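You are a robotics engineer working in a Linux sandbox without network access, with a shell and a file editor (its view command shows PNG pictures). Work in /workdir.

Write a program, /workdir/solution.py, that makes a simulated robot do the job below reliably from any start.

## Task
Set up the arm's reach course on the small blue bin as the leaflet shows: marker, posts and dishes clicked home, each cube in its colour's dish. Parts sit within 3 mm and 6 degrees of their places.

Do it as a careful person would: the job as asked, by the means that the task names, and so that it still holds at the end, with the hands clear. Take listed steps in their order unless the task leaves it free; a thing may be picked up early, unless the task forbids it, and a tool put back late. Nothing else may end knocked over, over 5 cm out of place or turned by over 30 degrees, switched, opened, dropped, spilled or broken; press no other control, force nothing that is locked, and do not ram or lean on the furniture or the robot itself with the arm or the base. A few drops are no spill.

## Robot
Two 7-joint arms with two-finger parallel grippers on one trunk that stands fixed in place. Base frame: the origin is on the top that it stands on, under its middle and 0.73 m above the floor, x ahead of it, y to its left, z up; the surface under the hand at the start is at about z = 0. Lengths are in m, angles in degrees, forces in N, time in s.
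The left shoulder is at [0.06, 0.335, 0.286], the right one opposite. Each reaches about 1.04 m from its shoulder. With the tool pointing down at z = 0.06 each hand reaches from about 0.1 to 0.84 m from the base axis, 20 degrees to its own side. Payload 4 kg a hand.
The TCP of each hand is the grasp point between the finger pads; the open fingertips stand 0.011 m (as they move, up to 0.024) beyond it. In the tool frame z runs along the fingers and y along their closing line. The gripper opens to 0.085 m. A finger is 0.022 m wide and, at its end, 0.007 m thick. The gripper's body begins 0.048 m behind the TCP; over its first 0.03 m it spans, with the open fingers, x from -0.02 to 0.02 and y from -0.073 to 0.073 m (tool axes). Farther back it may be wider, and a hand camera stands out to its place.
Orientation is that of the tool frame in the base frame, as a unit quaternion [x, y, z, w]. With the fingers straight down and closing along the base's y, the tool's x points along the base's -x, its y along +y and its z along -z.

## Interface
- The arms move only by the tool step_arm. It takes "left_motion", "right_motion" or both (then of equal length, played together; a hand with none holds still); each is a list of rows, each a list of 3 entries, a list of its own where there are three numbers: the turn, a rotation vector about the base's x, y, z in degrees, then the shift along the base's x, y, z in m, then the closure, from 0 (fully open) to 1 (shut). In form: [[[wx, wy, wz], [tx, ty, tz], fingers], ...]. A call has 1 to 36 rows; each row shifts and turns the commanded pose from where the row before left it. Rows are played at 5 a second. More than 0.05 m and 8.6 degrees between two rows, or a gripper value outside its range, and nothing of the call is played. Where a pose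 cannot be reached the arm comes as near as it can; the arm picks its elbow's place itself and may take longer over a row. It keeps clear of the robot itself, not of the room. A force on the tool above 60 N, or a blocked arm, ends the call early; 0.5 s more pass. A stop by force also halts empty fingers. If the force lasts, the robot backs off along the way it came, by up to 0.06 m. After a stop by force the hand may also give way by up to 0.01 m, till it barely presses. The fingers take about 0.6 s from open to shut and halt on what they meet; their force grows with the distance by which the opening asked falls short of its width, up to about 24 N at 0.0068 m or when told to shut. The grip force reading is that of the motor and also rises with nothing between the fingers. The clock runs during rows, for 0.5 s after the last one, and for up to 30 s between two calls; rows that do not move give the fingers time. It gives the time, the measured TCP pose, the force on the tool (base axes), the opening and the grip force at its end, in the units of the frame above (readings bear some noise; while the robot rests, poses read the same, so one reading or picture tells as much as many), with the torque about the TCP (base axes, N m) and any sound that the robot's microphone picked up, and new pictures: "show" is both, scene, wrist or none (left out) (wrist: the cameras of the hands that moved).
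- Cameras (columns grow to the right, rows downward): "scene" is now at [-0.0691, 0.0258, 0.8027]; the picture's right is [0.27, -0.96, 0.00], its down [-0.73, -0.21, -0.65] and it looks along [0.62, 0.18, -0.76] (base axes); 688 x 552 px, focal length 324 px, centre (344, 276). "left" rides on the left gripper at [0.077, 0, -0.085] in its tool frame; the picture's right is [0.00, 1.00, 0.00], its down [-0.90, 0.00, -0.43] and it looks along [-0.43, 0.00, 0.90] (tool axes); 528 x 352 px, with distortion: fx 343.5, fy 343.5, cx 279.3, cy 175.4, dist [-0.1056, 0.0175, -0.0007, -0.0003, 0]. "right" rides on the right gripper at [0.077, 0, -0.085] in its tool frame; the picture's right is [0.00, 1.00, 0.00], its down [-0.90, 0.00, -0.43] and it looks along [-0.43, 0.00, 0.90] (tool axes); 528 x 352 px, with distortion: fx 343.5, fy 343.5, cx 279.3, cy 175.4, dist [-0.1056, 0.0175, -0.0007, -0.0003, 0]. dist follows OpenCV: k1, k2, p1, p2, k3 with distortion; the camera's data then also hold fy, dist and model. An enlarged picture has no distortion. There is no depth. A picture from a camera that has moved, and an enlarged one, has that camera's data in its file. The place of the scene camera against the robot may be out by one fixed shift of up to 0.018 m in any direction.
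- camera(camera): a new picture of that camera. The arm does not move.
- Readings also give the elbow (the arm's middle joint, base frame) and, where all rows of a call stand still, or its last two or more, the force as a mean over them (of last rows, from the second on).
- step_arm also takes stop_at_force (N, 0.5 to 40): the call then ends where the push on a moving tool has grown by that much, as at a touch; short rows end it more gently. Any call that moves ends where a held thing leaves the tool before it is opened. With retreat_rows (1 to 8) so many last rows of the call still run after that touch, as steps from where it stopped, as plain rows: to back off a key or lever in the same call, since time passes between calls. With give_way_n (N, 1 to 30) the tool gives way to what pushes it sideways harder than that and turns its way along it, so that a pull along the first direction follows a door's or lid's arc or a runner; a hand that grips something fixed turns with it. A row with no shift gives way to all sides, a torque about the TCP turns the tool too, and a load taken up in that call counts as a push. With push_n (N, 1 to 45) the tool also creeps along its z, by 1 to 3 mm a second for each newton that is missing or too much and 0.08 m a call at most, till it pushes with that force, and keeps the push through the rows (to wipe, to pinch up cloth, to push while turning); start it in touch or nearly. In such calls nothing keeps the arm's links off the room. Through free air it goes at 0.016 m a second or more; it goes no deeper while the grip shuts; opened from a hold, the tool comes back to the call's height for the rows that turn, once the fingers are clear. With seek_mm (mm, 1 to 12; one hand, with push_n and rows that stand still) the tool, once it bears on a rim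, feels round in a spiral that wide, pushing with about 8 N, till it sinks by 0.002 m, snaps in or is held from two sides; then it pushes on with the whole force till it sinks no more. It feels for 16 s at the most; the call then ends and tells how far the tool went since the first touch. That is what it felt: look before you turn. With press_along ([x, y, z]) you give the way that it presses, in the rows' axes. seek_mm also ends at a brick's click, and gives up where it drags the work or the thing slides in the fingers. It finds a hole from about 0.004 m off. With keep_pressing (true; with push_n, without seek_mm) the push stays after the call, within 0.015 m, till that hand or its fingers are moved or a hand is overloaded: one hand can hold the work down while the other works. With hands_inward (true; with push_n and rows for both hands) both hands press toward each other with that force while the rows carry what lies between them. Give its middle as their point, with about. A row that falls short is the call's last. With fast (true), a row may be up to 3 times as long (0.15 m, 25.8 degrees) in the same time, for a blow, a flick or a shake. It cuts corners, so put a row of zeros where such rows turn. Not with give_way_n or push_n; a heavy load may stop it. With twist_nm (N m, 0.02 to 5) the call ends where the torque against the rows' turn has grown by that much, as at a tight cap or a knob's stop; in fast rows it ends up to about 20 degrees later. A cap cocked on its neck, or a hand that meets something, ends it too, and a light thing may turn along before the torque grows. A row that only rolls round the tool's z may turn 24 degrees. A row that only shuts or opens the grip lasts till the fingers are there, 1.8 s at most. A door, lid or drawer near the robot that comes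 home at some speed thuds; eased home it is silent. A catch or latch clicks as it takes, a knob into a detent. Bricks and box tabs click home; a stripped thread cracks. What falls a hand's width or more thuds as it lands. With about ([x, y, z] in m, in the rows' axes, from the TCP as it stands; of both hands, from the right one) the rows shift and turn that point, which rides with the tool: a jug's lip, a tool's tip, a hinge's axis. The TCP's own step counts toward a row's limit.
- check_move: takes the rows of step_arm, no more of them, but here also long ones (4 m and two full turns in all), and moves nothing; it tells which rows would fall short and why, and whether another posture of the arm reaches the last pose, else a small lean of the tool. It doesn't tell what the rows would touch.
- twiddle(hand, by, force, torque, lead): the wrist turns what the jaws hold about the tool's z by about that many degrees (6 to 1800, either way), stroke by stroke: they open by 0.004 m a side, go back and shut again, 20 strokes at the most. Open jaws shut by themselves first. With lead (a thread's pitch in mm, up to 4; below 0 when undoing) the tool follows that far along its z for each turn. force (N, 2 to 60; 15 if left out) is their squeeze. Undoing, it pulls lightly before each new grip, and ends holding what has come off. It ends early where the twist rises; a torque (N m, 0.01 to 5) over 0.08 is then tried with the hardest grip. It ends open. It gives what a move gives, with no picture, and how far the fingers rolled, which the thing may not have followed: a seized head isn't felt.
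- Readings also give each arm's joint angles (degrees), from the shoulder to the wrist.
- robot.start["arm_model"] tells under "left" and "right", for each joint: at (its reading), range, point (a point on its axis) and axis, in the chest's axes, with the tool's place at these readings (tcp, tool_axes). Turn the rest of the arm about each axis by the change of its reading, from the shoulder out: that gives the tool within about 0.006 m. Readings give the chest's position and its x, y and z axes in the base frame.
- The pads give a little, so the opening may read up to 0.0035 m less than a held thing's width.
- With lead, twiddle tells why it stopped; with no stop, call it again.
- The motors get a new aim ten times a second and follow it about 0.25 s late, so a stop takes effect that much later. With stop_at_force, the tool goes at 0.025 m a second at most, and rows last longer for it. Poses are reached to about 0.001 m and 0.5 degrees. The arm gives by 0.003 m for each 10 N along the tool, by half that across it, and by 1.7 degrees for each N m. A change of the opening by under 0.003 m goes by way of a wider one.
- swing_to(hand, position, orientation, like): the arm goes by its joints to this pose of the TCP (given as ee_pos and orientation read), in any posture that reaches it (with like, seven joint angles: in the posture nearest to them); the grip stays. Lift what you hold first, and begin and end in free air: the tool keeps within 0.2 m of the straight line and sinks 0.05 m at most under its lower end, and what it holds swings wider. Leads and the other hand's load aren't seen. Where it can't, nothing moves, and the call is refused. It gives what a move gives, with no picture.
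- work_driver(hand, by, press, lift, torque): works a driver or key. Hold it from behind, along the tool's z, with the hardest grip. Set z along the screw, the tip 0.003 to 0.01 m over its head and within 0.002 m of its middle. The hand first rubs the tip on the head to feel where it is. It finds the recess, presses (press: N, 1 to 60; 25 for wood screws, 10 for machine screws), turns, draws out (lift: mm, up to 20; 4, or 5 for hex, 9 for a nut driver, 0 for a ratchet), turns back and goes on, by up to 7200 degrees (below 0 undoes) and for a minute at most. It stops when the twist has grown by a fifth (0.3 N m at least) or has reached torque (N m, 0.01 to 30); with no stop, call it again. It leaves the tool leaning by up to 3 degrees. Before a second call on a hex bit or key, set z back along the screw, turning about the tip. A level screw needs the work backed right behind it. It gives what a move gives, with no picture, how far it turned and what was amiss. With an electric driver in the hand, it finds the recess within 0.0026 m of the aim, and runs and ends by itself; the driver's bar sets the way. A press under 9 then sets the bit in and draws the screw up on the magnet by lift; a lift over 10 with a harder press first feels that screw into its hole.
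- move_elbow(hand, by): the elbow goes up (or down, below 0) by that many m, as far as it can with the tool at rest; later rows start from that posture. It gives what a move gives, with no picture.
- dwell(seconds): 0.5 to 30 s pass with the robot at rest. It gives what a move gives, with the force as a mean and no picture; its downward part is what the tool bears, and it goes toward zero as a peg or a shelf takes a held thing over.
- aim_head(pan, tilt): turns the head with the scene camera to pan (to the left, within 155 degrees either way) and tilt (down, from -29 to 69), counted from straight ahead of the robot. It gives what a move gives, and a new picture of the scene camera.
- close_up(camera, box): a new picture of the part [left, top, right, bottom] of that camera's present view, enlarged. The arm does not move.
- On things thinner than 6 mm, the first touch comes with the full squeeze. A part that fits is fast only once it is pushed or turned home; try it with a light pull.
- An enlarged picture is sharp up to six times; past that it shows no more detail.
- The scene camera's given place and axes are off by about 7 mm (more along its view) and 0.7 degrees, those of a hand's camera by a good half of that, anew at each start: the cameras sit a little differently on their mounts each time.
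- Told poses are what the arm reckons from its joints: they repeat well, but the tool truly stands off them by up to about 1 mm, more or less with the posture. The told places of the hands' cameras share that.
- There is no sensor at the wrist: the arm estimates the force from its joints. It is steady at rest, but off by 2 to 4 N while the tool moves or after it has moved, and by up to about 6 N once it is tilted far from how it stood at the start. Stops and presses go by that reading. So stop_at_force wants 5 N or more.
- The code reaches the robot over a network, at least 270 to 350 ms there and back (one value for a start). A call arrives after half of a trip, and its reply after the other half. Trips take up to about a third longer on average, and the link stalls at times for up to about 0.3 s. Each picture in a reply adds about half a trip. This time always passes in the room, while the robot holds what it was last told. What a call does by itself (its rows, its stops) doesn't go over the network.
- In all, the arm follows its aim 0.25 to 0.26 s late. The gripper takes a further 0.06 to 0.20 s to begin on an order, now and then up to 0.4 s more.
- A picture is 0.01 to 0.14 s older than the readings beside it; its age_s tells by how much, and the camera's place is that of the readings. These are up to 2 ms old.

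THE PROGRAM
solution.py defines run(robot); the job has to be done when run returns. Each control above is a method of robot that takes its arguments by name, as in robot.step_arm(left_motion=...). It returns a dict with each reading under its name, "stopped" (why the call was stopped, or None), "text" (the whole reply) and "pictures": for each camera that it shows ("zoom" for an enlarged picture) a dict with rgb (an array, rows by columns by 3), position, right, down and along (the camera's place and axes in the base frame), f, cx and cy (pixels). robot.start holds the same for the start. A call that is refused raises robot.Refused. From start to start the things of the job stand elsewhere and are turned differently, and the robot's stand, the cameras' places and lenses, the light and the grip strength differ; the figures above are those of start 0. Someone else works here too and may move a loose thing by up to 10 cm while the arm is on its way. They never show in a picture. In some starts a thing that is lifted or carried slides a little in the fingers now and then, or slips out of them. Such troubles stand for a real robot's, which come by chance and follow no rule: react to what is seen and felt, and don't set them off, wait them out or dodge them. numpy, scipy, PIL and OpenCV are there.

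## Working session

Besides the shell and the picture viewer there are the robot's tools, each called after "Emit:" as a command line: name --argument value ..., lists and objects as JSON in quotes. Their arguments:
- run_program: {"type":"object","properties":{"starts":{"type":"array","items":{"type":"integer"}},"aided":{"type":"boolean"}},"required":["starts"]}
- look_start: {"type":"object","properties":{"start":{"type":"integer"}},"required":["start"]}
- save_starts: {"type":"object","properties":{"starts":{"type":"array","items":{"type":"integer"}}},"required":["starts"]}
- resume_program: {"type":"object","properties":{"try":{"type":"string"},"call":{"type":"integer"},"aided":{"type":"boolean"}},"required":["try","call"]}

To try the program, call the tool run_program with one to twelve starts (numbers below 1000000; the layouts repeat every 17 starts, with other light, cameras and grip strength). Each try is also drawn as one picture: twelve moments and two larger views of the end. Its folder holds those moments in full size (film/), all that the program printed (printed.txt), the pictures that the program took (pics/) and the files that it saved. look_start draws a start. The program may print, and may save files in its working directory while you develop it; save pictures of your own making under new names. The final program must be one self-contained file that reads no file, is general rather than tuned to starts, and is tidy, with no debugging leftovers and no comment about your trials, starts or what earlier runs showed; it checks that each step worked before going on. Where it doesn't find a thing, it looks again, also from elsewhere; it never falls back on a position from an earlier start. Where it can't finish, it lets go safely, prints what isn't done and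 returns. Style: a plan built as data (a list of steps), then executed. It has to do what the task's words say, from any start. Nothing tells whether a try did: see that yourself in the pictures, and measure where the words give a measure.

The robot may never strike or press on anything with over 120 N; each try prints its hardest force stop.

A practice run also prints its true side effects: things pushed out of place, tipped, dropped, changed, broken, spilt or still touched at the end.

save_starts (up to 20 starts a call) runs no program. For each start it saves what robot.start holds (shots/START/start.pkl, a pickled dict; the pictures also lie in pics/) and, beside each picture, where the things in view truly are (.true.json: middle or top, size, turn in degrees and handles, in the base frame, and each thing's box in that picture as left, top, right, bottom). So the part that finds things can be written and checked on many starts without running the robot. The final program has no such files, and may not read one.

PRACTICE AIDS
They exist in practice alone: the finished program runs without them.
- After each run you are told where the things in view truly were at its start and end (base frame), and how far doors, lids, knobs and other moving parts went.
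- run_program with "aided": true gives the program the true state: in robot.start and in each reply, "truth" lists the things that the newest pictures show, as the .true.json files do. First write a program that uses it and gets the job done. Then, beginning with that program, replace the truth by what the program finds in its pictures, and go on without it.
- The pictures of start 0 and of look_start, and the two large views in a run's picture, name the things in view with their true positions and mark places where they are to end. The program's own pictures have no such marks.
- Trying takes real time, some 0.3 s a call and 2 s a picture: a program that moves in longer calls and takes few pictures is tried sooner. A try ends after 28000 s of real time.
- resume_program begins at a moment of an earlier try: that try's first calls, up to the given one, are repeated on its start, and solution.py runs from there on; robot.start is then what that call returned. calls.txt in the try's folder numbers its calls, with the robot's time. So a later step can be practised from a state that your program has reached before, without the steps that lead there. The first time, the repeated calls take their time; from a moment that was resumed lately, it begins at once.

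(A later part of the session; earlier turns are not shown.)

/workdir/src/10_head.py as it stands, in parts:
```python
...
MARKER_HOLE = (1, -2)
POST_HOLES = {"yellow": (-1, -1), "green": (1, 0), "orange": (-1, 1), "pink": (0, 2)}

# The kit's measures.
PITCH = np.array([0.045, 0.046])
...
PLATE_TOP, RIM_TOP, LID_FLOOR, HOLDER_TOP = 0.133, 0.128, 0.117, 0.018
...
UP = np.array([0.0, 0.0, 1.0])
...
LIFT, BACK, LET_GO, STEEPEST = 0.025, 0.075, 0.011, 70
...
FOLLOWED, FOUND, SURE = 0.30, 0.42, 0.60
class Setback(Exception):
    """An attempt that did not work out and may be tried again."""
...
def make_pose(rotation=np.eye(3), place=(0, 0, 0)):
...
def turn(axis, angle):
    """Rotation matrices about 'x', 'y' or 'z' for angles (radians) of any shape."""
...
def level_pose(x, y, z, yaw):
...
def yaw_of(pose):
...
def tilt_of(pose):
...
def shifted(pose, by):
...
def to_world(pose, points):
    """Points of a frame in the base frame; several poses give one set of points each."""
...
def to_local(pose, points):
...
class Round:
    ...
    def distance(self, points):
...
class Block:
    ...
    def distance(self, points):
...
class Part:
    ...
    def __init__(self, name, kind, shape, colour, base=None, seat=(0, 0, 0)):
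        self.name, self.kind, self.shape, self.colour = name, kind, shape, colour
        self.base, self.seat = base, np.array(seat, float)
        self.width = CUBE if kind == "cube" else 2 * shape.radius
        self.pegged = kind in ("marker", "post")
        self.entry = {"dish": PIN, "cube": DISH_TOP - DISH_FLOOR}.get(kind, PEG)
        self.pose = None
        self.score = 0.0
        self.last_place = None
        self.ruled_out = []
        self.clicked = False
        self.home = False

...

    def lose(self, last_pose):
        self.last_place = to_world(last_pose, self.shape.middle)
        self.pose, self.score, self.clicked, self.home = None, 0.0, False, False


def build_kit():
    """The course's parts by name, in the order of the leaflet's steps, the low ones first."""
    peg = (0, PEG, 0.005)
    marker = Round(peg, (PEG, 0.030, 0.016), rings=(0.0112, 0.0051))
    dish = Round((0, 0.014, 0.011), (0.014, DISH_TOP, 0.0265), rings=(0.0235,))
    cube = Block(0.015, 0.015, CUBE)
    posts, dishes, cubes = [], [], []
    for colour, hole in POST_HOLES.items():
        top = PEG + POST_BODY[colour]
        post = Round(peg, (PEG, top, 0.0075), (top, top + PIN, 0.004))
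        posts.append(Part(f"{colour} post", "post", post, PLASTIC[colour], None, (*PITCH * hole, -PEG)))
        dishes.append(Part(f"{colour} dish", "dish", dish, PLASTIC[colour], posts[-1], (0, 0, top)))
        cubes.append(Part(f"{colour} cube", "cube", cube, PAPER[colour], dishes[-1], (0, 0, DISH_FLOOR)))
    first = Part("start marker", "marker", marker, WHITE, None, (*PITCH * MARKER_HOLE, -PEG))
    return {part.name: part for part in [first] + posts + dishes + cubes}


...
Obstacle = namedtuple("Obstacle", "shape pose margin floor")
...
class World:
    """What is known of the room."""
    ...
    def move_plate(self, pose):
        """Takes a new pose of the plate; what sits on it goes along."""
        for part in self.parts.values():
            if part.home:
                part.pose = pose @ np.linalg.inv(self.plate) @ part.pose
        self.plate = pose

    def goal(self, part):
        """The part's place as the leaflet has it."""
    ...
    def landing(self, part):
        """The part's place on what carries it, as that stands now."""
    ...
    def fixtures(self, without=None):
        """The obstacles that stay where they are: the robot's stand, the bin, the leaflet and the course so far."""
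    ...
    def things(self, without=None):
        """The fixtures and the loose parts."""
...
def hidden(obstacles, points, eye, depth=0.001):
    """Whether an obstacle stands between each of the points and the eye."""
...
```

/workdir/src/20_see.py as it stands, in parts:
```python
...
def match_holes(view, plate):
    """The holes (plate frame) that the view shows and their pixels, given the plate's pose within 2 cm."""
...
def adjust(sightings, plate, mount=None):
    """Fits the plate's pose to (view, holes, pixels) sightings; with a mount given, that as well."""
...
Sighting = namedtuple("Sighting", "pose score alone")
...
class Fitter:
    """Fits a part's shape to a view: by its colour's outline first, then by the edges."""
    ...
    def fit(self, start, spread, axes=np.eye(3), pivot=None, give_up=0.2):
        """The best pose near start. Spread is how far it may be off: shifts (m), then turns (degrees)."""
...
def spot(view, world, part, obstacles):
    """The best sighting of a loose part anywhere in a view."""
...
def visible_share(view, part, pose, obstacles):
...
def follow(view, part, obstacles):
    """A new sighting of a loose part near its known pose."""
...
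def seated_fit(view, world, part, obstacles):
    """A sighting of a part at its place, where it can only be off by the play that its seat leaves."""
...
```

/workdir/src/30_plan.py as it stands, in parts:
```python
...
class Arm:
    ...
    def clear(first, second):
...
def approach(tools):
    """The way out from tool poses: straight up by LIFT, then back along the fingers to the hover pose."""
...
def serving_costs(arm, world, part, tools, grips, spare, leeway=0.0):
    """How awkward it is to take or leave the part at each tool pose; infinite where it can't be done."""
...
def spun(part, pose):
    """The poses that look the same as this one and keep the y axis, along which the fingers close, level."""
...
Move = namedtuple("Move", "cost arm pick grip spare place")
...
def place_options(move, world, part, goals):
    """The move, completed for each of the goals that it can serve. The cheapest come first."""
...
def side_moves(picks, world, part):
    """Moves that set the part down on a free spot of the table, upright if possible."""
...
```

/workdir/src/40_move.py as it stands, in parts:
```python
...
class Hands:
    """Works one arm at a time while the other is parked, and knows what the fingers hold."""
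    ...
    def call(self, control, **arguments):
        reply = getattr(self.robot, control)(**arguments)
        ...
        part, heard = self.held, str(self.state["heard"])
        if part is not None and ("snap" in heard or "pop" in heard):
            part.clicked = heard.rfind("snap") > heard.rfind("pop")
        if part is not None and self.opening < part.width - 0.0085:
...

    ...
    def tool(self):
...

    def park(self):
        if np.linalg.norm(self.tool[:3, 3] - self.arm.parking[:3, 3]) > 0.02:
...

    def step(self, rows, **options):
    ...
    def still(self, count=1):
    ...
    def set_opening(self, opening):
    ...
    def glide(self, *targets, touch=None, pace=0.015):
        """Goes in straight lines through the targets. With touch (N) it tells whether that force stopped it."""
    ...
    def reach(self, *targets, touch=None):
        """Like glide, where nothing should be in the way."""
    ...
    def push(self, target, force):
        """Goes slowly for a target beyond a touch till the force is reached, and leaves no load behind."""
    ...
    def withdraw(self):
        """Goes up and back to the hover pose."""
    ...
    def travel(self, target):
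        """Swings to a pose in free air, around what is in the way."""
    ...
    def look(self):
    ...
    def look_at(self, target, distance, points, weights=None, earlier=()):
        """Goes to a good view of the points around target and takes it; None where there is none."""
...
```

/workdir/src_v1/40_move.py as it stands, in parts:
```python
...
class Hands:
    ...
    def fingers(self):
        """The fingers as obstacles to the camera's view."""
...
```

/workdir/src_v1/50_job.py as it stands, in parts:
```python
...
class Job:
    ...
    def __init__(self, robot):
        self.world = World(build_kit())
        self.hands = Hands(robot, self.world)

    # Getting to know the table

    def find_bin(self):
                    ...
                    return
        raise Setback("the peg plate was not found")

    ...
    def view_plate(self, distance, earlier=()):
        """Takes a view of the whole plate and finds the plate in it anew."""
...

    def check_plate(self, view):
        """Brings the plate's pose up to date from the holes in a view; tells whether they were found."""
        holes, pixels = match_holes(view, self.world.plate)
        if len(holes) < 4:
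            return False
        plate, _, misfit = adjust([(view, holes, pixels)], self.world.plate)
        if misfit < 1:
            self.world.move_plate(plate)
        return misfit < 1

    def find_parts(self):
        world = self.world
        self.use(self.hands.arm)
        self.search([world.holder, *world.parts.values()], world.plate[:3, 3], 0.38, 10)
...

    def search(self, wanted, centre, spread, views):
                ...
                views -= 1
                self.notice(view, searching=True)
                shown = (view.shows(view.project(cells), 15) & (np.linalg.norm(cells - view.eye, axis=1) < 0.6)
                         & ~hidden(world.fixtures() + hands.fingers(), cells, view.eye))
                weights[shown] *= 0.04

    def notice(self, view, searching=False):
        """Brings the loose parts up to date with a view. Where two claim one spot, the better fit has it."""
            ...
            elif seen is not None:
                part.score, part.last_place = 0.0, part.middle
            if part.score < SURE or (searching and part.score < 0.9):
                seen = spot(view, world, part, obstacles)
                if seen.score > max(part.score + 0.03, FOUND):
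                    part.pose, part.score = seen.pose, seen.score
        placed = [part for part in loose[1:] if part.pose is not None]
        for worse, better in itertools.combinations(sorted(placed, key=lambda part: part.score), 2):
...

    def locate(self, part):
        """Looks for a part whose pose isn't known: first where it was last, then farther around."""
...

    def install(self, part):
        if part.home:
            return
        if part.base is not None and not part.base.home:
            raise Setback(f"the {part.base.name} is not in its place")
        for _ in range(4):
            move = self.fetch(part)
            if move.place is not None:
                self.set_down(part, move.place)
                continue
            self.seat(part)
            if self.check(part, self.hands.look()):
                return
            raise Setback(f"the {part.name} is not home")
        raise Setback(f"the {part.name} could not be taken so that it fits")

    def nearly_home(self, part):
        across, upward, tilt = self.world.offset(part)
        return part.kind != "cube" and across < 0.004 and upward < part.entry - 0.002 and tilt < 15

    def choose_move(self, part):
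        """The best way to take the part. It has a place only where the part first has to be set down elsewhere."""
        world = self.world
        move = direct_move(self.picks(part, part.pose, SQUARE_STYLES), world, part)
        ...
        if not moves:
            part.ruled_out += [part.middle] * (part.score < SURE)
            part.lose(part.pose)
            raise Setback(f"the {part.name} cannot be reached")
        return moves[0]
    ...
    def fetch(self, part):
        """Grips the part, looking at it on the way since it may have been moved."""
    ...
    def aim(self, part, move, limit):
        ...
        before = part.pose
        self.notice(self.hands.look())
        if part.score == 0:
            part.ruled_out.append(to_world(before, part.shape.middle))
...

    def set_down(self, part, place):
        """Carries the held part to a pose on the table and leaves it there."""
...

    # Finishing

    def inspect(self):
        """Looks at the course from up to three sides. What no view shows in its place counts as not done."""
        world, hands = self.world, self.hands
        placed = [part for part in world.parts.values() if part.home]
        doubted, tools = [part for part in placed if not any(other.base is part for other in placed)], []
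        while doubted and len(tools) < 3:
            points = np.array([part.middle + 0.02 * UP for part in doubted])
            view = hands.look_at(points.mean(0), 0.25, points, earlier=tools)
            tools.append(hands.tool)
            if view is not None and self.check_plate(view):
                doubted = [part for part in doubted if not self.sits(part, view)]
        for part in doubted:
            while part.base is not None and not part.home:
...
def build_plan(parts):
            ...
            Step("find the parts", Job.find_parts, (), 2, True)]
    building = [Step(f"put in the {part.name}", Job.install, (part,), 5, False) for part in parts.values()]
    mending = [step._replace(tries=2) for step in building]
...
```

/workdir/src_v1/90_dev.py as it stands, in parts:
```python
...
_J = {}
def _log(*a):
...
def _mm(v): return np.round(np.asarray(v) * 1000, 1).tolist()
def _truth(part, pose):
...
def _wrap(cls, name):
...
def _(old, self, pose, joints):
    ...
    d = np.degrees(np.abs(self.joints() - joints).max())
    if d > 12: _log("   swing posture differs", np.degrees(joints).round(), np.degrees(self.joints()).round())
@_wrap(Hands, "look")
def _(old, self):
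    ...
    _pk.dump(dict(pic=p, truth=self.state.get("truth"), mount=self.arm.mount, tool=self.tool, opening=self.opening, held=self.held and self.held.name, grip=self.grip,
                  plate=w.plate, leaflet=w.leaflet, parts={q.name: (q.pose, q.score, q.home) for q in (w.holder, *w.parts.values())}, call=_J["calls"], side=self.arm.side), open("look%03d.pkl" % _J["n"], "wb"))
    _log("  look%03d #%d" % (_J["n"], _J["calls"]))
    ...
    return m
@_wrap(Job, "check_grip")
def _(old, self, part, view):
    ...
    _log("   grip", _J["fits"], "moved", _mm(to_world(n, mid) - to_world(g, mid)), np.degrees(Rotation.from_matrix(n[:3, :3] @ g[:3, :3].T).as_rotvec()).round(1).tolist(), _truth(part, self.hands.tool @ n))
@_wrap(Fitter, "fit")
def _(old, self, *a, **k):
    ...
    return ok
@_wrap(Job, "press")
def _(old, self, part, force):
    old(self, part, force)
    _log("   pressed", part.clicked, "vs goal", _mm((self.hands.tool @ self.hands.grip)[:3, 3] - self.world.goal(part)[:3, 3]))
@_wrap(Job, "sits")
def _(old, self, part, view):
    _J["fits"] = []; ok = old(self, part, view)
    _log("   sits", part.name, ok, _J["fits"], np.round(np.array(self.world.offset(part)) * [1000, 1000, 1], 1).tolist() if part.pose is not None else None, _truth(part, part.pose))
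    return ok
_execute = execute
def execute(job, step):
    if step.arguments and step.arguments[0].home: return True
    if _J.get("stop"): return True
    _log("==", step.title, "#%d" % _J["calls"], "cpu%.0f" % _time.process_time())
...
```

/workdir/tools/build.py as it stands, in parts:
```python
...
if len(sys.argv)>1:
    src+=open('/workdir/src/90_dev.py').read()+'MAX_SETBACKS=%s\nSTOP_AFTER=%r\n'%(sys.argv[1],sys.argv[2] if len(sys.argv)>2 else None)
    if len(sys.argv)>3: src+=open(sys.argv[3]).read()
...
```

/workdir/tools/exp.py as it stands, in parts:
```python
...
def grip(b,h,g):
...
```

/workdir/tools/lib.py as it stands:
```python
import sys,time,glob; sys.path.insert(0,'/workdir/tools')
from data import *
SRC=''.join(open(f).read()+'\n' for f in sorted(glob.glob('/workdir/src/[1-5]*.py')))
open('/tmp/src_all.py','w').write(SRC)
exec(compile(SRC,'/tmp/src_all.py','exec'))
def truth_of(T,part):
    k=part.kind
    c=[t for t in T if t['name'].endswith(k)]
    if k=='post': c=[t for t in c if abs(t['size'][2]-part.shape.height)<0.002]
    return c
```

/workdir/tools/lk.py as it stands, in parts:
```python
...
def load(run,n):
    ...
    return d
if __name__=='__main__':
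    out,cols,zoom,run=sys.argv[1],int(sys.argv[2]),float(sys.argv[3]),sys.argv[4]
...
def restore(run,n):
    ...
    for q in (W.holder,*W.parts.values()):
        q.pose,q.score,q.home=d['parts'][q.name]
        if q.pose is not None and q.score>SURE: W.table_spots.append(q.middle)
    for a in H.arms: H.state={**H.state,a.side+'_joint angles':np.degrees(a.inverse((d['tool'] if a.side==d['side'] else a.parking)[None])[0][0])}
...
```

```bash
cd /workdir && python3 - <<'EOF'
J='src/50_job.py'
s=open(J).read()
def sub(old,new):
    global s
    assert old in s, old[:70]
    s=s.replace(old,new,1)
def between(a,b,new):
    global s
    i=s.index(a); j=s.index(b,i); s=s[:i]+new+s[j:]
between('    def check_plate(','    def find_parts(','''    def check_plate(self, view):
        """Brings the plate's pose up to date from the holes in a view. The fewer they are, the less it may change."""
        holes, pixels = match_holes(view, self.world.plate)
        if len(holes) < 2:
            return False
        plate, _, misfit = adjust([(view, holes, pixels)], self.world.plate)
        change = np.linalg.norm(to_world(plate, holes) - to_world(self.world.plate, holes), axis=1).mean()
        if misfit > 1 or change > 0.002 * len(holes):
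            return False
        self.world.move_plate(plate)
        return True

''')
sub("self.notice(view, searching=True)","self.notice(view)")
sub("hidden(world.fixtures() + hands.fingers(), cells, view.eye)","hidden(world.fixtures(), cells, view.eye)")
between('    def notice(','    def locate(','''    def notice(self, view, target=None):
        """Brings the loose parts up to date with a view. Where two claim one spot, the better fit has it."""
        world = self.world
        loose = [part for part in (world.holder, *world.parts.values()) if not part.home]
        for part in loose:
            if part.score > 0 and np.linalg.norm(part.middle - view.eye) < 0.55:
                self.track(view, part, 0.55 if part is target else 0.85)
            if part.score < (0.9 if target is None else SURE) and not part.seated:
                seen = spot(view, world, part, world.fixtures(without=part))
                if seen.score > max(part.score + 0.03, FOUND):
                    part.pose, part.score = seen.pose, seen.score
        placed = sorted((part for part in world.parts.values() if part.pose is not None),
                        key=lambda part: part.score + part.seated)
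        for worse, better in itertools.combinations(placed, 2):
            if worse.pose is not None and not worse.seated and (worse.overlaps(better) or better.overlaps(worse)):
                worse.pose, worse.score = None, 0.0
        world.table_spots += [part.middle for part in placed if part.score > SURE]

    def track(self, view, part, plain):
        """Measures a known part anew. It counts as gone if it isn't there though that share of it is in plain view."""
        obstacles = self.world.things(without=part)
        share = visible_share(view, part, part.pose, obstacles)
        if share < plain - 0.15:
            return
        seen = seated_fit(view, self.world, part, obstacles) if part.seated else follow(view, part, obstacles)
        if seen.score > FOLLOWED:
            part.pose, part.score = seen.pose, max(part.score, seen.score * seen.alone, FOLLOWED)
        elif share > plain:
            part.lose(part.pose, still_in_the_way=part.score > SURE)

''')
between('    def install(','    def choose_move(','''    def install(self, part):
        """Puts a part in its place. If it ends off the middle of its tolerance, it is gripped again and set right."""
        if part.home:
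            return
        if part.base is not None and not part.base.home:
            raise Setback(f"the {part.base.name} is not in its place")
        for allowed in (0.6 * TOLERANCE, 0.8 * TOLERANCE, TOLERANCE):
            self.take(part)
            self.seat(part)
            if self.check(part, self.hands.look(), allowed):
                return
        raise Setback(f"the {part.name} is not home")

    def take(self, part):
        """Gets the part into a grip that fits its place, setting it down on the way where that is needed."""
        for _ in range(4):
            move = self.fetch(part)
            if move.place is None:
                return
            self.set_down(part, move.place)
        raise Setback(f"the {part.name} could not be taken so that it fits")

''')
sub('''            part.ruled_out += [part.middle] * (part.score < SURE)
            part.lose(part.pose)
''','''            if part.score < SURE:
                part.ruled_out.append(part.middle)
            for other in [other for other in world.parts.values() if other.pose is not None and not other.seated]:
                if other is part or other.score < 0.85:
                    other.lose(other.pose)
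''')
sub('''                part.score, part.last_place = 0.0, part.middle
                raise Setback(f"the fingers missed the {part.name}")
            hands.held, hands.grip = part, np.linalg.inv(hands.tool) @ move.pick @ move.grip
            hands.grip[1, 3] = move.grip[1, 3]
            return move
''','''                part.lose(part.pose, still_in_the_way=True)
                raise Setback(f"the fingers missed the {part.name}")
            hands.held, hands.grip = part, np.linalg.inv(hands.tool) @ move.pick @ move.grip
            hands.grip[1, 3] = move.grip[1, 3]
            if move.place is None:
                self.note_grip(part)
            return move
''')
sub("        self.notice(self.hands.look())\n","        self.notice(self.hands.look(), part)\n")
between('    def set_down(','    # Finishing','''    def note_grip(self, part):
        """Notes how the part looks in the fingers. They hold it in the middle, which trims the camera's mount."""
        hands = self.hands
        offset, score = held_fit(hands.look(), part, hands.tool @ hands.grip, (0.0008,))
        self.grip_look = offset[2]
        if score > SURE and part.kind in ("marker", "dish") and not part.seated:
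            hands.arm.mount[0] -= 0.7 * offset[1]

    def check_grip(self, part, view):
        """Measures how far the part has slid down in the fingers since they took it."""
        hands = self.hands
        if hands.opening < part.width - 0.004:
            raise Setback(f"the {part.name} has slid to its thin end")
        expected = hands.tool @ hands.grip @ make_pose(place=self.grip_look * UP)
        offset, score = held_fit(view, part, expected, (0.0008, 0.004, 0.009))
        if score > FOUND and offset[2] < -0.001:
            hands.grip = hands.grip @ make_pose(place=offset[2] * UP)

    def set_down(self, part, place):
        """Carries the held part to a pose on the table and leaves it there."""
        hands = self.hands
        hands.withdraw()
        hands.travel(approach(place)[-1])
        if not hands.glide(approach(place)[2], shifted(place, 0.008 * UP), touch=6):
            hands.push(shifted(place, -0.002 * UP), 5)
        hands.grip = np.linalg.inv(hands.tool) @ place @ hands.grip
        self.release(part)

    def release(self, part):
        hands = self.hands
        part.pose, part.score, hands.held = hands.tool @ hands.grip, FOLLOWED, None
        hands.set_opening(max(part.width, hands.opening) + LET_GO)
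        hands.withdraw()

    def seat(self, part):
        """Takes the held part to its place, puts it in, moves it to the middle of its play and lets go."""
        hands = self.hands
        if not part.seated:
            hands.withdraw()
            (self.lay_in if part.kind == "cube" else self.click_in)(part, self.line_up(part))
        place = self.tool_for(part, self.world.goal(part), hands.tool)
        if np.hypot(*(place - hands.tool)[:2, 3]) > 0.001:
            hands.glide(shifted(place, (hands.tool - place)[2, 3] * UP), touch=8, pace=0.002)
            self.press(part, hands.tool)
        self.release(part)

    def tool_for(self, part, pose, like):
        """The tool pose nearest to like that has the held part at a pose."""
        tools = spun(part, pose) @ np.linalg.inv(self.hands.grip)
        best = tools[np.einsum("nij,ij->n", tools[:, :3, :3], like[:3, :3]).argmax()]
        if isinstance(part.shape, Round):
            spin = yaw_of(like[:3, :3] @ best[:3, :3].T)
            best = pose @ make_pose(turn("z", spin)) @ np.linalg.inv(pose) @ best
        return best

    def line_up(self, part):
        """Brings the held part just over its place. Gives the tool's pose for the part at home."""
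        hands, world = self.hands, self.world
        for _ in range(3):
            held = Move(0, hands.arm, hands.tool, hands.grip, LET_GO, None)
            moves = place_options(held, world, part, spun(part, world.landing(part)))
            if not moves:
                break
            hands.travel(approach(moves[0].place)[-1])
            view = hands.look()
            if not self.check_plate(view):
                self.check_plate(self.view_plate(0.36))
                continue
            place = self.realign(part, moves[0].place, view)
            if place is None:
                continue
            hands.reach(approach(place)[2], shifted(place, (part.entry + 0.010) * UP), touch=8)
            view = hands.look()
            self.check_plate(view)
            place = self.realign(part, place, view)
            if place is not None:
                hands.glide(shifted(place, (part.entry + 0.003) * UP), touch=8)
                return place
            hands.withdraw()
        raise Setback(f"the {part.name} cannot be lined up with its place")

    def realign(self, part, place, view):
        """Corrects the place by a view of the held part and of what is to carry it; None if it is out of reach."""
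        hands, world = self.hands, self.world
        self.check_grip(part, view)
        if part.base is not None:
            self.measure(part.base, view, Obstacle(part.shape, hands.tool @ hands.grip, 0, False))
        corrected = self.tool_for(part, world.landing(part), place)
        cost = serving_costs(hands.arm, world, part, corrected[None], hands.grip[None], LET_GO, 0.0015)[0][0]
        return corrected if cost < np.inf and np.hypot(*(corrected - place)[:2, 3]) < 0.02 else None

    def press(self, part, place):
        """Pushes the held part down on its place: a cube till it touches, the others hard enough to click."""
        force, overtravel = (5, 0.004) if part.kind == "cube" else (17, 0.022)
        self.hands.push(shifted(place, -overtravel * UP), force)

    def click_in(self, part, place):
        """Presses the part home, and feels for the seat if it doesn't click at once."""
        hands = self.hands
        self.press(part, place)
        for force in (24, 30):
            if not part.seated:
                hands.step(hands.still(8), push_n=force, seek_mm=4, press_along=[0, 0, -1])
                self.check_plate(hands.look())
        if not part.seated:
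            raise Setback(f"the {part.name} does not click in")

    def lay_in(self, part, place):
        """Lowers a cube into its dish. Where it meets the rim, it is tried a little to each side."""
        hands = self.hands
        across = place[:3, 1]
        for ahead, aside in ((0, 0), (2, 0), (-2, 0), (0, 2), (0, -2), (4, 0), (-4, 0)):
            nudged = shifted(place, 0.001 * (ahead * np.cross(across, UP) + aside * across))
            if ahead or aside:
                hands.glide(shifted(hands.tool, 0.003 * UP), shifted(nudged, ((hands.tool - place)[2, 3] + 0.003) * UP))
            self.press(part, nudged)
            self.check_grip(part, hands.look())
            part.seated = (hands.tool @ hands.grip - self.world.landing(part))[2, 3] < 0.4 * part.entry
            if part.seated:
                return
        raise Setback(f"the {part.name} does not go into its dish")

    def measure(self, part, view, *covers):
        """Measures a part at its place; tells whether the view shows it there."""
        obstacles = self.world.things(without=part) + list(covers)
        if visible_share(view, part, self.world.landing(part), obstacles) < 0.4:
            return False
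        seen = seated_fit(view, self.world, part, obstacles)
        if seen.score > FOUND:
            part.pose, part.score = seen.pose, seen.score
        return seen.score > FOUND

    def sits(self, part, view, allowed=TOLERANCE):
        return (part.seated and self.measure(part, view)
                and (np.array(self.world.offset(part)) < (allowed, TURN_TOLERANCE)).all())

    def check(self, part, view=None, allowed=TOLERANCE):
        """Looks whether the part sits in its place: in the view given, and if need be from other sides."""
        hands, tools = self.hands, []
        part.score = 0.0
        while len(tools) < (3 if part.score == 0 else 2):
            if view is None:
                middle = to_world(self.world.goal(part), part.shape.middle)
                view = hands.look_at(middle, 0.22, (middle + 0.02 * UP)[None], earlier=tools)
            tools.append(hands.tool)
            if view is not None:
                self.check_plate(view)
                if self.sits(part, view, allowed):
                    part.home = True
                    return True
            view = None
        part.home = False
        if part.score == 0:
            part.lose(part.pose, still_in_the_way=True)
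        return False

    def recover(self):
        """After a setback: sets down what is held, opens the fingers and gets clear."""
        hands, part = self.hands, self.hands.held
        if part is not None and part.seated:
            self.release(part)
        elif part is not None:
            hands.withdraw()
            part.pose = hands.tool @ hands.grip
            moves = side_moves([Move(0, hands.arm, hands.tool, hands.grip, LET_GO, None)], self.world, part)
            if moves:
                self.set_down(part, moves[0].place)
        elif hands.tool[2, 3] < 0.25:
            hands.set_opening(hands.opening + LET_GO)
            hands.withdraw()

''')
between('    def inspect(','    def park(','''    def inspect(self):
        """Looks over the course. A part that isn't seen in its place gets a closer look, and so does its base."""
        world = self.world
        placed = [part for part in world.parts.values() if part.home]
        view = self.view_plate(0.31)
        self.check_plate(view)
        for part in placed:
            if not any(other.base is part for other in placed) and not self.sits(part, view):
                while part is not None and not self.check(part) and not part.seated:
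                    part = part.base

''')
sub('''        self.hands = Hands(robot, self.world)
''','''        self.hands = Hands(robot, self.world)
        self.grip_look = 0.0
''')
open(J,'w').write(s)

J='src/10_head.py'; s=open(J).read()
sub("        self.clicked = False\n","        self.seated = False\n")
between('    def lose(','def build_kit','''    def overlaps(self, other):
        return self.shape.distance(to_local(self.pose, other.middle)) < 0.5 * other.shape.radius

    def lose(self, last_pose, still_in_the_way=False):
        """Notes that the part has to be looked for. Its last pose may stay as something to keep clear of."""
        self.last_place = to_world(last_pose, self.shape.middle)
        self.pose = last_pose if still_in_the_way else None
        self.score, self.seated, self.home = 0.0, False, False


''')
sub('''# The kit's measures.''','''TOLERANCE, TURN_TOLERANCE = 0.003, 6

# The kit's measures.''')
sub('''POST_HOLES = {"yellow": (-1, -1), "green": (1, 0), "orange": (-1, 1), "pink": (0, 2)}

''','''POST_HOLES = {"yellow": (-1, -1), "green": (1, 0), "orange": (-1, 1), "pink": (0, 2)}
''')
sub('''            if part.home:
                part.pose = pose @''','''            if part.seated:
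                part.pose = pose @''')
open(J,'w').write(s)
J='src/40_move.py'; s=open(J).read()
sub("part.clicked = heard","part.seated = heard")
open(J,'w').write(s)
open('src/20_see.py','a').write('''

def held_fit(view, part, pose, slides):
    """How far a held part seems to be off a pose (its own axes) between the fingers and along its axis, and a score."""
    fitter = Fitter(view, part, to_world(pose, part.shape.middle))
    best = Sighting(pose, -1, 0)
    for slide in slides:
        seen = fitter.fit(pose, (0, 0.0008, slide, 0, 0, 0), axes=pose[:3, :3], give_up=-1)
        if seen.score > best.score + 0.06:
            best = seen
    return to_local(pose, best.pose[:3, 3]), best.score
''')
J='src/90_dev.py'; s=open(J).read()
between('@_wrap(Job, "check_grip")','@_wrap(Fitter, "fit")','''def _inhand(self, part):
    h = self.hands; T = [t for t in (h.state.get("truth") or []) if t["name"].endswith(part.kind)]
    if not T: return ""
    pose = h.tool @ h.grip; m = to_world(pose, [0, 0, part.shape.height / 2]); t = min(T, key=lambda t: np.linalg.norm(m - t["centre"]))
    return "true-est(part axes)%s tilt%.1f/%s" % (_mm((t["centre"] - m) @ pose[:3, :3]), tilt_of(pose), t["tilt"])
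@_wrap(Job, "note_grip")
def _(old, self, part):
    m = self.hands.arm.mount[0]; _J["fits"] = []; old(self, part)
    _log("   noted", _J["fits"], "z%.1f" % (1000 * self.grip_look), "trim%.2f" % (1000 * (self.hands.arm.mount[0] - m)), _inhand(self, part))
@_wrap(Job, "check_grip")
def _(old, self, part, view):
    g = self.hands.grip; _J["fits"] = []; old(self, part, view)
    _log("   grip", _J["fits"], "slid%.1f" % (1000 * to_local(g, self.hands.grip[:3, 3])[2]), _inhand(self, part))
''')
between('@_wrap(Job, "press")','_execute = execute','''@_wrap(Job, "press")
def _(old, self, part, place):
    old(self, part, place)
    _log("   pressed", part.name, part.seated, "vs goal", _mm((self.hands.tool @ self.hands.grip)[:3, 3] - self.world.goal(part)[:3, 3]))
@_wrap(Job, "measure")
def _(old, self, part, view, *c):
    _J["fits"] = []; ok = old(self, part, view, *c)
    _log("   base" if c else "   sits", part.name, ok, _J["fits"], np.round(np.array(self.world.offset(part)) * [1000, 1], 1).tolist() if part.pose is not None else None, _truth(part, part.pose))
    return ok
@_wrap(Part, "lose")
def _(old, self, *a, **k):
    _log("   LOST", self.name, "score%.2f" % self.score); old(self, *a, **k)
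''')
sub('parts={q.name: (q.pose, q.score, q.home)','seated=[q.name for q in w.parts.values() if q.seated], parts={q.name: (q.pose, q.score, q.home)')
open(J,'w').write(s)
J='tools/lk.py'; s=open(J).read()
sub("q.pose,q.score,q.home=d['parts'][q.name]\n","q.pose,q.score,q.home=d['parts'][q.name]; q.seated=q.home or q.name in d.get('seated',())\n")
open(J,'w').write(s)
EOF
grep -n "clicked\|fingers()\|free_fit" src/*.py; cat tools/build.py
cat > tools/t_absent.py <<'EOF'
"""scores of seated_fit where the part is absent; and notice() replay for phantoms"""
import sys; sys.path.insert(0,'/workdir/tools')
from lk import *
for run in sys.argv[1:]:
    out={}
    for f in sorted(glob.glob(f'/workdir/runs/{run}/look*.pkl'))[:90]:
        n=int(f[-7:-4]); J,d=restore(run,n); W=J.world; v=d['view']
        if d['mount'] is None or d['held']: continue
        for q in W.parts.values():
            if q.home: q.pose=W.goal(q)
        for q in W.parts.values():
            if not q.home and (q.base is None or q.base.home) and q.pose is not None and np.linalg.norm(q.pose[:3,3]-W.goal(q)[:3,3])>0.05 and np.linalg.norm(W.goal(q)[:3,3]-v.eye)<0.35:
                ob=W.things(without=q)
                if visible_share(v,q,W.landing(q),ob)>0.4: out.setdefault(q.name,[]).append(round(float(seated_fit(v,W,q,ob).score),2))
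    print(run,{k:max(a) for k,a in out.items()})
EOF
OMP_NUM_THREADS=1 python3 tools/t_absent.py 009_start2 009_start12
```

```text
import sys,glob
src='\n'.join(open(f).read() for f in sorted(glob.glob('/workdir/src/[1-5]*.py')))
if len(sys.argv)>1:
    src+=open('/workdir/src/90_dev.py').read()+'MAX_SETBACKS=%s\nSTOP_AFTER=%r\n'%(sys.argv[1],sys.argv[2] if len(sys.argv)>2 else None)
    if len(sys.argv)>3: src+=open(sys.argv[3]).read()
compile(src,'solution.py','exec'); open('/workdir/solution.py','w').write(src); print(len(src.split('\n')),'lines')
009_start2 {'yellow post': 0.0, 'green post': 0.0, 'orange post': 0.0, 'pink post': 0.0, 'yellow dish': 0.0, 'green dish': 0.0, 'orange dish': 0.0, 'pink dish': 0.0, 'green cube': 0.26, 'orange cube': 0.37, 'yellow cube': 0.11}
009_start12 {'yellow post': 0.0, 'green post': 0.0, 'orange post': 0.0, 'pink post': 0.0, 'yellow dish': 0.11, 'green dish': 0.0, 'orange dish': 0.0, 'pink dish': 0.0, 'yellow cube': 0.0, 'green cube': 0.35, 'orange cube': 0.5, 'pink cube': 0.47}
```

```bash
cd /workdir && python3 - <<'EOF'
J='src/50_job.py'
s=open(J).read()
def sub(old,new):
    global s
    assert old in s, old[:70]
    s=s.replace(old,new,1)
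sub('''        if seen.score > FOUND:
            part.pose, part.score = seen.pose, seen.score
        return seen.score > FOUND
''','''        if seen.score < (SURE if part.kind == "cube" else FOUND):
            return False
        part.pose, part.score = seen.pose, seen.score
        return True
''')
sub('''            if part.seated:
                return
        raise Setback(f"the {part.name} does not go into its dish")''','''            if part.seated:
                hands.grip = np.linalg.inv(nudged) @ place @ hands.grip
                return
        raise Setback(f"the {part.name} does not go into its dish")''')
open(J,'w').write(s)
EOF
cat > tools/summ.py <<'EOF'
"""summ.py RUN : compact summary of a batch"""
import sys,re; sys.path.insert(0,'/workdir/tools')
from lib import *
def judge(T):
    """T: truth things at the end -> offsets from the places in the plate's frame"""
    pl=[t for t in T if t['name']=='peg plate'][0]; W=World(build_kit())
    best=None
    for flip in (0,180):
        W.plate=level_pose(*pl['centre'][:2],PLATE_TOP,np.radians(pl['yaw']+flip)); out=[]
        for p in W.parts.values():
            g=to_world(W.goal(p),[0,0,p.shape.height/2]); c=[t for t in T if t['name'].endswith(p.kind)]
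            if not c: out.append((p.name,999,0,0)); continue
            t=min(c,key=lambda t:np.linalg.norm(g-t['centre']))
            out.append((p.name,1000*np.linalg.norm(g-t['centre']),t.get('tilt',0),abs((t.get('yaw',pl['yaw'])-pl['yaw']+45)%90-45) if p.kind=='cube' else 0))
        if best is None or sum(o[1] for o in out)<sum(o[1] for o in best): best=out
    return best
if __name__=='__main__':
  for d in sorted(glob.glob(f'/workdir/runs/{sys.argv[1]}_*'),key=lambda d:int(d.split('start')[1])):
    L=open(d+'/log.txt').read().split('\n'); L=[l for l in L if l.strip()]
    n=lambda k:sum(k in l for l in L)
    print('##',d[14:],'t',L[-1][:6],'looks',n('  look'),'moves',n(' move '),'side',n('SIDE'),'seeks',n("{'push_n'"),'replan',n('REPLAN'),'lost',n('LOST'),'slid',sum(('slid-' in l) for l in L),'right' if n('calibrated right') else '')
    step=''
    for l in L:
        if '==' in l: step=l.split('==')[1].split('#')[0].replace('put in the ','').strip()
        if any(k in l for k in('SETBACK','Error','REFUSED','SIDE','posture differs','short by')) or ('heard' in l and 'heard None' not in l and 'heard snap' not in l): print('   ',step,'|',re.sub(r'stopped in row . \(\w+ hand\): ','',l)[:170])
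    fs=sorted(glob.glob(d+'/look*.pkl'))
    for f in fs[::-1][:6]:
        T=pickle.load(open(f,'rb'))['truth']
        if T and any(t['name']=='peg plate' for t in T) and sum(t['name'].endswith('cube') for t in T)>=3:
            print('    end',f[-7:-4],' '.join('%s%s:%.1f/%d%s'%(o[0][0],o[0].split()[1][0].upper(),o[1],o[2],'/%d'%o[3] if 'cube' in o[0] else '') for o in judge(T))); break
EOF
python3 tools/build.py 8
```

```text
1870 lines
```

Emit:
run_program --starts '[0,6,12,1]' --aided true

```text
start 0: the program ran to its end; ended at 1162 s after 475 calls; force stops 0; side effects: none; picture: runs/010_start0/film.png
truly, at the start (base frame, m): target cube middle [0.882, 0.341, 0.016], turned 38.0 degrees; target cube middle [0.541, 0.49, 0.016], turned 64.0 degrees; target cube middle [0.921, 0.282, 0.016], turned -104.0 degrees; target cube middle [0.49, 0.429, 0.016], turned 125.0 degrees; start marker middle [0.436, 0.002, 0.015], turned -75.0 degrees; target post middle [0.599, 0.035, 0.025], turned -118.0 degrees; target dish middle [0.696, 0.479, 0.012], turned -50.0 degrees; target post middle [0.453, 0.102, 0.038], turned 40.0 degrees; target dish middle [0.825, 0.267, 0.012], turned 123.0 degrees; target post middle [0.342, 0.236, 0.045], turned 40.0 degrees; target dish middle [0.603, 0.435, 0.012], turned -131.0 degrees; target post middle [0.416, 0.147, 0.052], turned 40.0 degrees; target dish middle [0.769, 0.373, 0.012], turned 23.0 degrees; course leaflet middle [0.309, 0.498, 0.133], turned 34.0 degrees; post holder middle [0.416, 0.147, 0.009], turned 40.0 degrees; peg plate middle [0.592, 0.228, 0.125], turned 45.0 degrees
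truly, at the end (base frame, m): target cube middle [0.774, 0.307, 0.016], turned 60.0 degrees; target cube middle [0.541, 0.49, 0.016], turned 64.0 degrees; target cube middle [0.586, 0.137, 0.194], turned -136.0 degrees; target cube middle [0.49, 0.429, 0.016], turned 125.0 degrees; start marker middle [0.68, 0.167, 0.136], turned -90.0 degrees; target post middle [0.584, 0.137, 0.146], turned -102.0 degrees; target dish middle [0.584, 0.137, 0.173], turned -65.0 degrees; target post middle [0.616, 0.233, 0.153], turned 39.0 degrees; target dish middle [0.616, 0.233, 0.187], turned 94.0 degrees; target post middle [0.519, 0.203, 0.16], turned 138.0 degrees; target dish middle [0.648, 0.438, 0.012], turned -90.0 degrees; target post middle [0.52, 0.267, 0.167], turned 55.0 degrees; target dish middle [0.52, 0.268, 0.215], turned 38.0 degrees; peg plate middle [0.586, 0.199, 0.125], turned 44.0 degrees; small bin lid middle [0.585, 0.202, 0.119], turned 44.0 degrees; small bin middle [0.585, 0.202, 0.063], turned 44.0 degrees
put in the orange dish: the orange dish does not click in
put in the orange dish: the orange dish does not click in
put in the orange dish: the orange dish does not click in
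put in the orange dish: the orange dish does not click in
put in the orange dish: the orange dish does not click in
put in the yellow cube: the hand was stopped on its way
put in the yellow cube: the hand was stopped on its way
put in the yellow cube: the hand was stopped on its way
put in the yellow cube: the hand was stopped on its way
put in the yellow cube: the hand was stopped on its way
Not done: orange dish, yellow cube, green cube, orange cube, pink cube

start 6: the program ran to its end; ended at 1157 s after 432 calls; force stops 0; side effects: none; picture: runs/010_start6/film.png
truly, at the start (base frame, m): target cube middle [0.699, 0.472, 0.016], turned -118.0 degrees; target cube middle [0.839, 0.318, 0.016], turned -78.0 degrees; target cube middle [0.729, 0.424, 0.016], turned -144.0 degrees; target cube middle [0.887, 0.351, 0.016], turned 127.0 degrees; start marker middle [0.513, -0.093, 0.015], turned 5.0 degrees; target post middle [0.356, 0.273, 0.025], turned 16.0 degrees; target dish middle [0.63, 0.43, 0.012], turned -67.0 degrees; target post middle [0.491, 0.042, 0.038], turned 42.0 degrees; target dish middle [0.717, 0.349, 0.012], turned 139.0 degrees; target post middle [0.375, 0.171, 0.045], turned 42.0 degrees; target dish middle [0.62, 0.601, 0.012], turned -103.0 degrees; target post middle [0.452, 0.085, 0.052], turned 42.0 degrees; target dish middle [0.579, 0.514, 0.012], turned -1.0 degrees; course leaflet middle [0.306, 0.512, 0.133], turned 45.0 degrees; peg plate middle [0.592, 0.228, 0.125], turned 45.0 degrees; post holder middle [0.452, 0.085, 0.009], turned 42.0 degrees
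truly, at the end (base frame, m): target cube middle [0.699, 0.472, 0.016], turned -118.0 degrees; target cube middle [0.839, 0.318, 0.016], turned -78.0 degrees; target cube middle [0.729, 0.424, 0.016], turned -144.0 degrees; target cube middle [0.887, 0.351, 0.016], turned 127.0 degrees; start marker middle [0.672, 0.172, 0.136], turned 8.0 degrees; target post middle [0.577, 0.139, 0.146], turned 3.0 degrees; target dish middle [0.577, 0.139, 0.173], turned -34.0 degrees; target post middle [0.606, 0.235, 0.153], turned 178.0 degrees; target dish middle [0.607, 0.234, 0.187], turned -174.0 degrees; target post middle [0.511, 0.203, 0.16], turned 147.0 degrees; target dish middle [0.395, -0.069, 0.012], turned -152.0 degrees; target post middle [0.509, 0.266, 0.167], turned 100.0 degrees; target dish middle [0.509, 0.266, 0.215], turned 7.0 degrees; peg plate middle [0.577, 0.201, 0.125], turned 46.0 degrees; small bin lid middle [0.577, 0.204, 0.119], turned 45.0 degrees; small bin middle [0.577, 0.204, 0.063], turned 45.0 degrees
put in the green dish: the green dish does not click in
put in the green dish: the green dish does not click in
put in the orange dish: the orange dish does not click in
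put in the orange dish: the orange dish does not click in
put in the orange dish: the orange dish does not click in
put in the orange dish: the orange dish does not click in
put in the orange dish: the orange dish does not click in
put in the pink dish: the pink dish does not click in
Not done: orange dish, yellow cube, green cube, orange cube, pink cube

start 12: the program ran to its end; ended at 1116 s after 429 calls; force stops 0; side effects: none; picture: runs/010_start12/film.png
truly, at the start (base frame, m): target cube middle [0.838, 0.315, 0.016], turned 175.0 degrees; target cube middle [0.636, 0.541, 0.016], turned 66.0 degrees; target cube middle [0.703, 0.497, 0.016], turned -143.0 degrees; target cube middle [0.682, 0.618, 0.016], turned 16.0 degrees; start marker middle [0.363, -0.05, 0.015], turned -174.0 degrees; target post middle [0.578, 0.034, 0.025], turned -162.0 degrees; target dish middle [0.623, 0.434, 0.012], turned -143.0 degrees; target post middle [0.48, 0.11, 0.038], turned 42.0 degrees; target dish middle [0.754, 0.449, 0.012], turned -59.0 degrees; target post middle [0.364, 0.239, 0.045], turned 42.0 degrees; target dish middle [0.547, 0.522, 0.012], turned -61.0 degrees; target post middle [0.442, 0.153, 0.052], turned 42.0 degrees; target dish middle [0.716, 0.324, 0.012], turned -129.0 degrees; course leaflet middle [0.327, 0.561, 0.133], turned 43.0 degrees; peg plate middle [0.592, 0.228, 0.125], turned 45.0 degrees; post holder middle [0.442, 0.153, 0.009], turned 42.0 degrees
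truly, at the end (base frame, m): target cube middle [0.838, 0.315, 0.016], turned 175.0 degrees; target cube middle [0.636, 0.541, 0.016], turned 66.0 degrees; target cube middle [0.703, 0.497, 0.016], turned -143.0 degrees; target cube middle [0.682, 0.618, 0.016], turned 16.0 degrees; start marker middle [0.684, 0.183, 0.136], turned -84.0 degrees; target post middle [0.587, 0.153, 0.146], turned -147.0 degrees; target dish middle [0.587, 0.153, 0.173], turned -159.0 degrees; target post middle [0.619, 0.249, 0.153], turned 41.0 degrees; target dish middle [0.619, 0.249, 0.187], turned -59.0 degrees; target post middle [0.523, 0.218, 0.16], turned 117.0 degrees; target dish middle [0.523, 0.219, 0.201], turned -27.0 degrees; target post middle [0.522, 0.282, 0.167], turned 146.0 degrees; target dish middle [0.338, 0.028, 0.012], turned 172.0 degrees; post holder middle [0.441, 0.153, 0.009], turned 42.0 degrees; peg plate middle [0.589, 0.215, 0.125], turned 45.0 degrees; small bin lid middle [0.588, 0.217, 0.119], turned 45.0 degrees
put in the orange dish: the orange dish does not click in
put in the orange dish: the orange dish does not click in
put in the orange dish: the orange dish does not click in
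put in the orange dish: the orange dish does not click in
put in the pink dish: the pink dish does not click in
put in the pink dish: the pink dish does not click in
put in the pink dish: the pink dish does not click in
put in the pink dish: the pink dish does not click in
put in the pink dish: the pink dish does not click in
Not done: pink dish, yellow cube, green cube, orange cube, pink cube

start 1: the program ran to its end; ended at 1171 s after 503 calls; force stops 0; side effects: trial bin was pushed out of place; picture: runs/010_start1/film.png
truly, at the start (base frame, m): target cube middle [0.931, 0.321, 0.016], turned -72.0 degrees; target cube middle [0.549, 0.492, 0.016], turned -139.0 degrees; target cube middle [0.691, 0.522, 0.016], turned 72.0 degrees; target cube middle [0.58, 0.55, 0.016], turned -89.0 degrees; start marker middle [0.7, 0.039, 0.015], turned -62.0 degrees; target post middle [0.386, 0.339, 0.025], turned -109.0 degrees; target dish middle [0.458, 0.413, 0.012], turned 144.0 degrees; target post middle [0.541, 0.033, 0.038], turned 46.0 degrees; target dish middle [0.843, 0.282, 0.012], turned -119.0 degrees; target post middle [0.416, 0.154, 0.045], turned 46.0 degrees; target dish middle [0.741, 0.434, 0.012], turned 146.0 degrees; target post middle [0.499, 0.073, 0.052], turned 46.0 degrees; target dish middle [0.677, 0.373, 0.012], turned 47.0 degrees; course leaflet middle [0.296, 0.539, 0.133], turned 56.0 degrees; post holder middle [0.499, 0.073, 0.009], turned 46.0 degrees; peg plate middle [0.592, 0.228, 0.125], turned 45.0 degrees
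truly, at the end (base frame, m): target cube middle [0.58, 0.114, 0.194], turned -41.0 degrees; target cube middle [0.604, 0.213, 0.209], turned -131.0 degrees; target cube middle [0.512, 0.177, 0.222], turned 49.0 degrees; target cube middle [0.58, 0.55, 0.016], turned -89.0 degrees; start marker middle [0.674, 0.153, 0.136], turned 172.0 degrees; target post middle [0.58, 0.115, 0.146], turned -76.0 degrees; target dish middle [0.58, 0.115, 0.173], turned 165.0 degrees; target post middle [0.605, 0.213, 0.153], turned 64.0 degrees; target dish middle [0.605, 0.213, 0.187], turned -99.0 degrees; target post middle [0.511, 0.176, 0.16], turned 51.0 degrees; target dish middle [0.511, 0.176, 0.201], turned 150.0 degrees; target post middle [0.504, 0.238, 0.168], turned 97.0 degrees; target dish middle [0.681, 0.415, 0.012], turned -161.0 degrees; peg plate middle [0.577, 0.177, 0.125], turned 49.0 degrees; small bin lid middle [0.575, 0.18, 0.119], turned 49.0 degrees; small bin middle [0.575, 0.18, 0.063], turned 49.0 degrees
put in the yellow post: the yellow post does not click in
put in the yellow dish: the yellow dish does not click in
put in the pink dish: the pink dish does not click in
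put in the pink dish: the pink dish cannot be reached
put in the pink dish: the pink dish was not found
put in the pink dish: the pink dish cannot be reached
put in the pink dish: the pink dish was not found
put in the pink cube: the pink dish is not in its place
put in the pink cube: the pink dish is not in its place
put in the pink cube: the pink dish is not in its place
put in the pink cube: the pink dish is not in its place
put in the pink cube: the pink dish is not in its place
Not done: pink dish, pink cube
```

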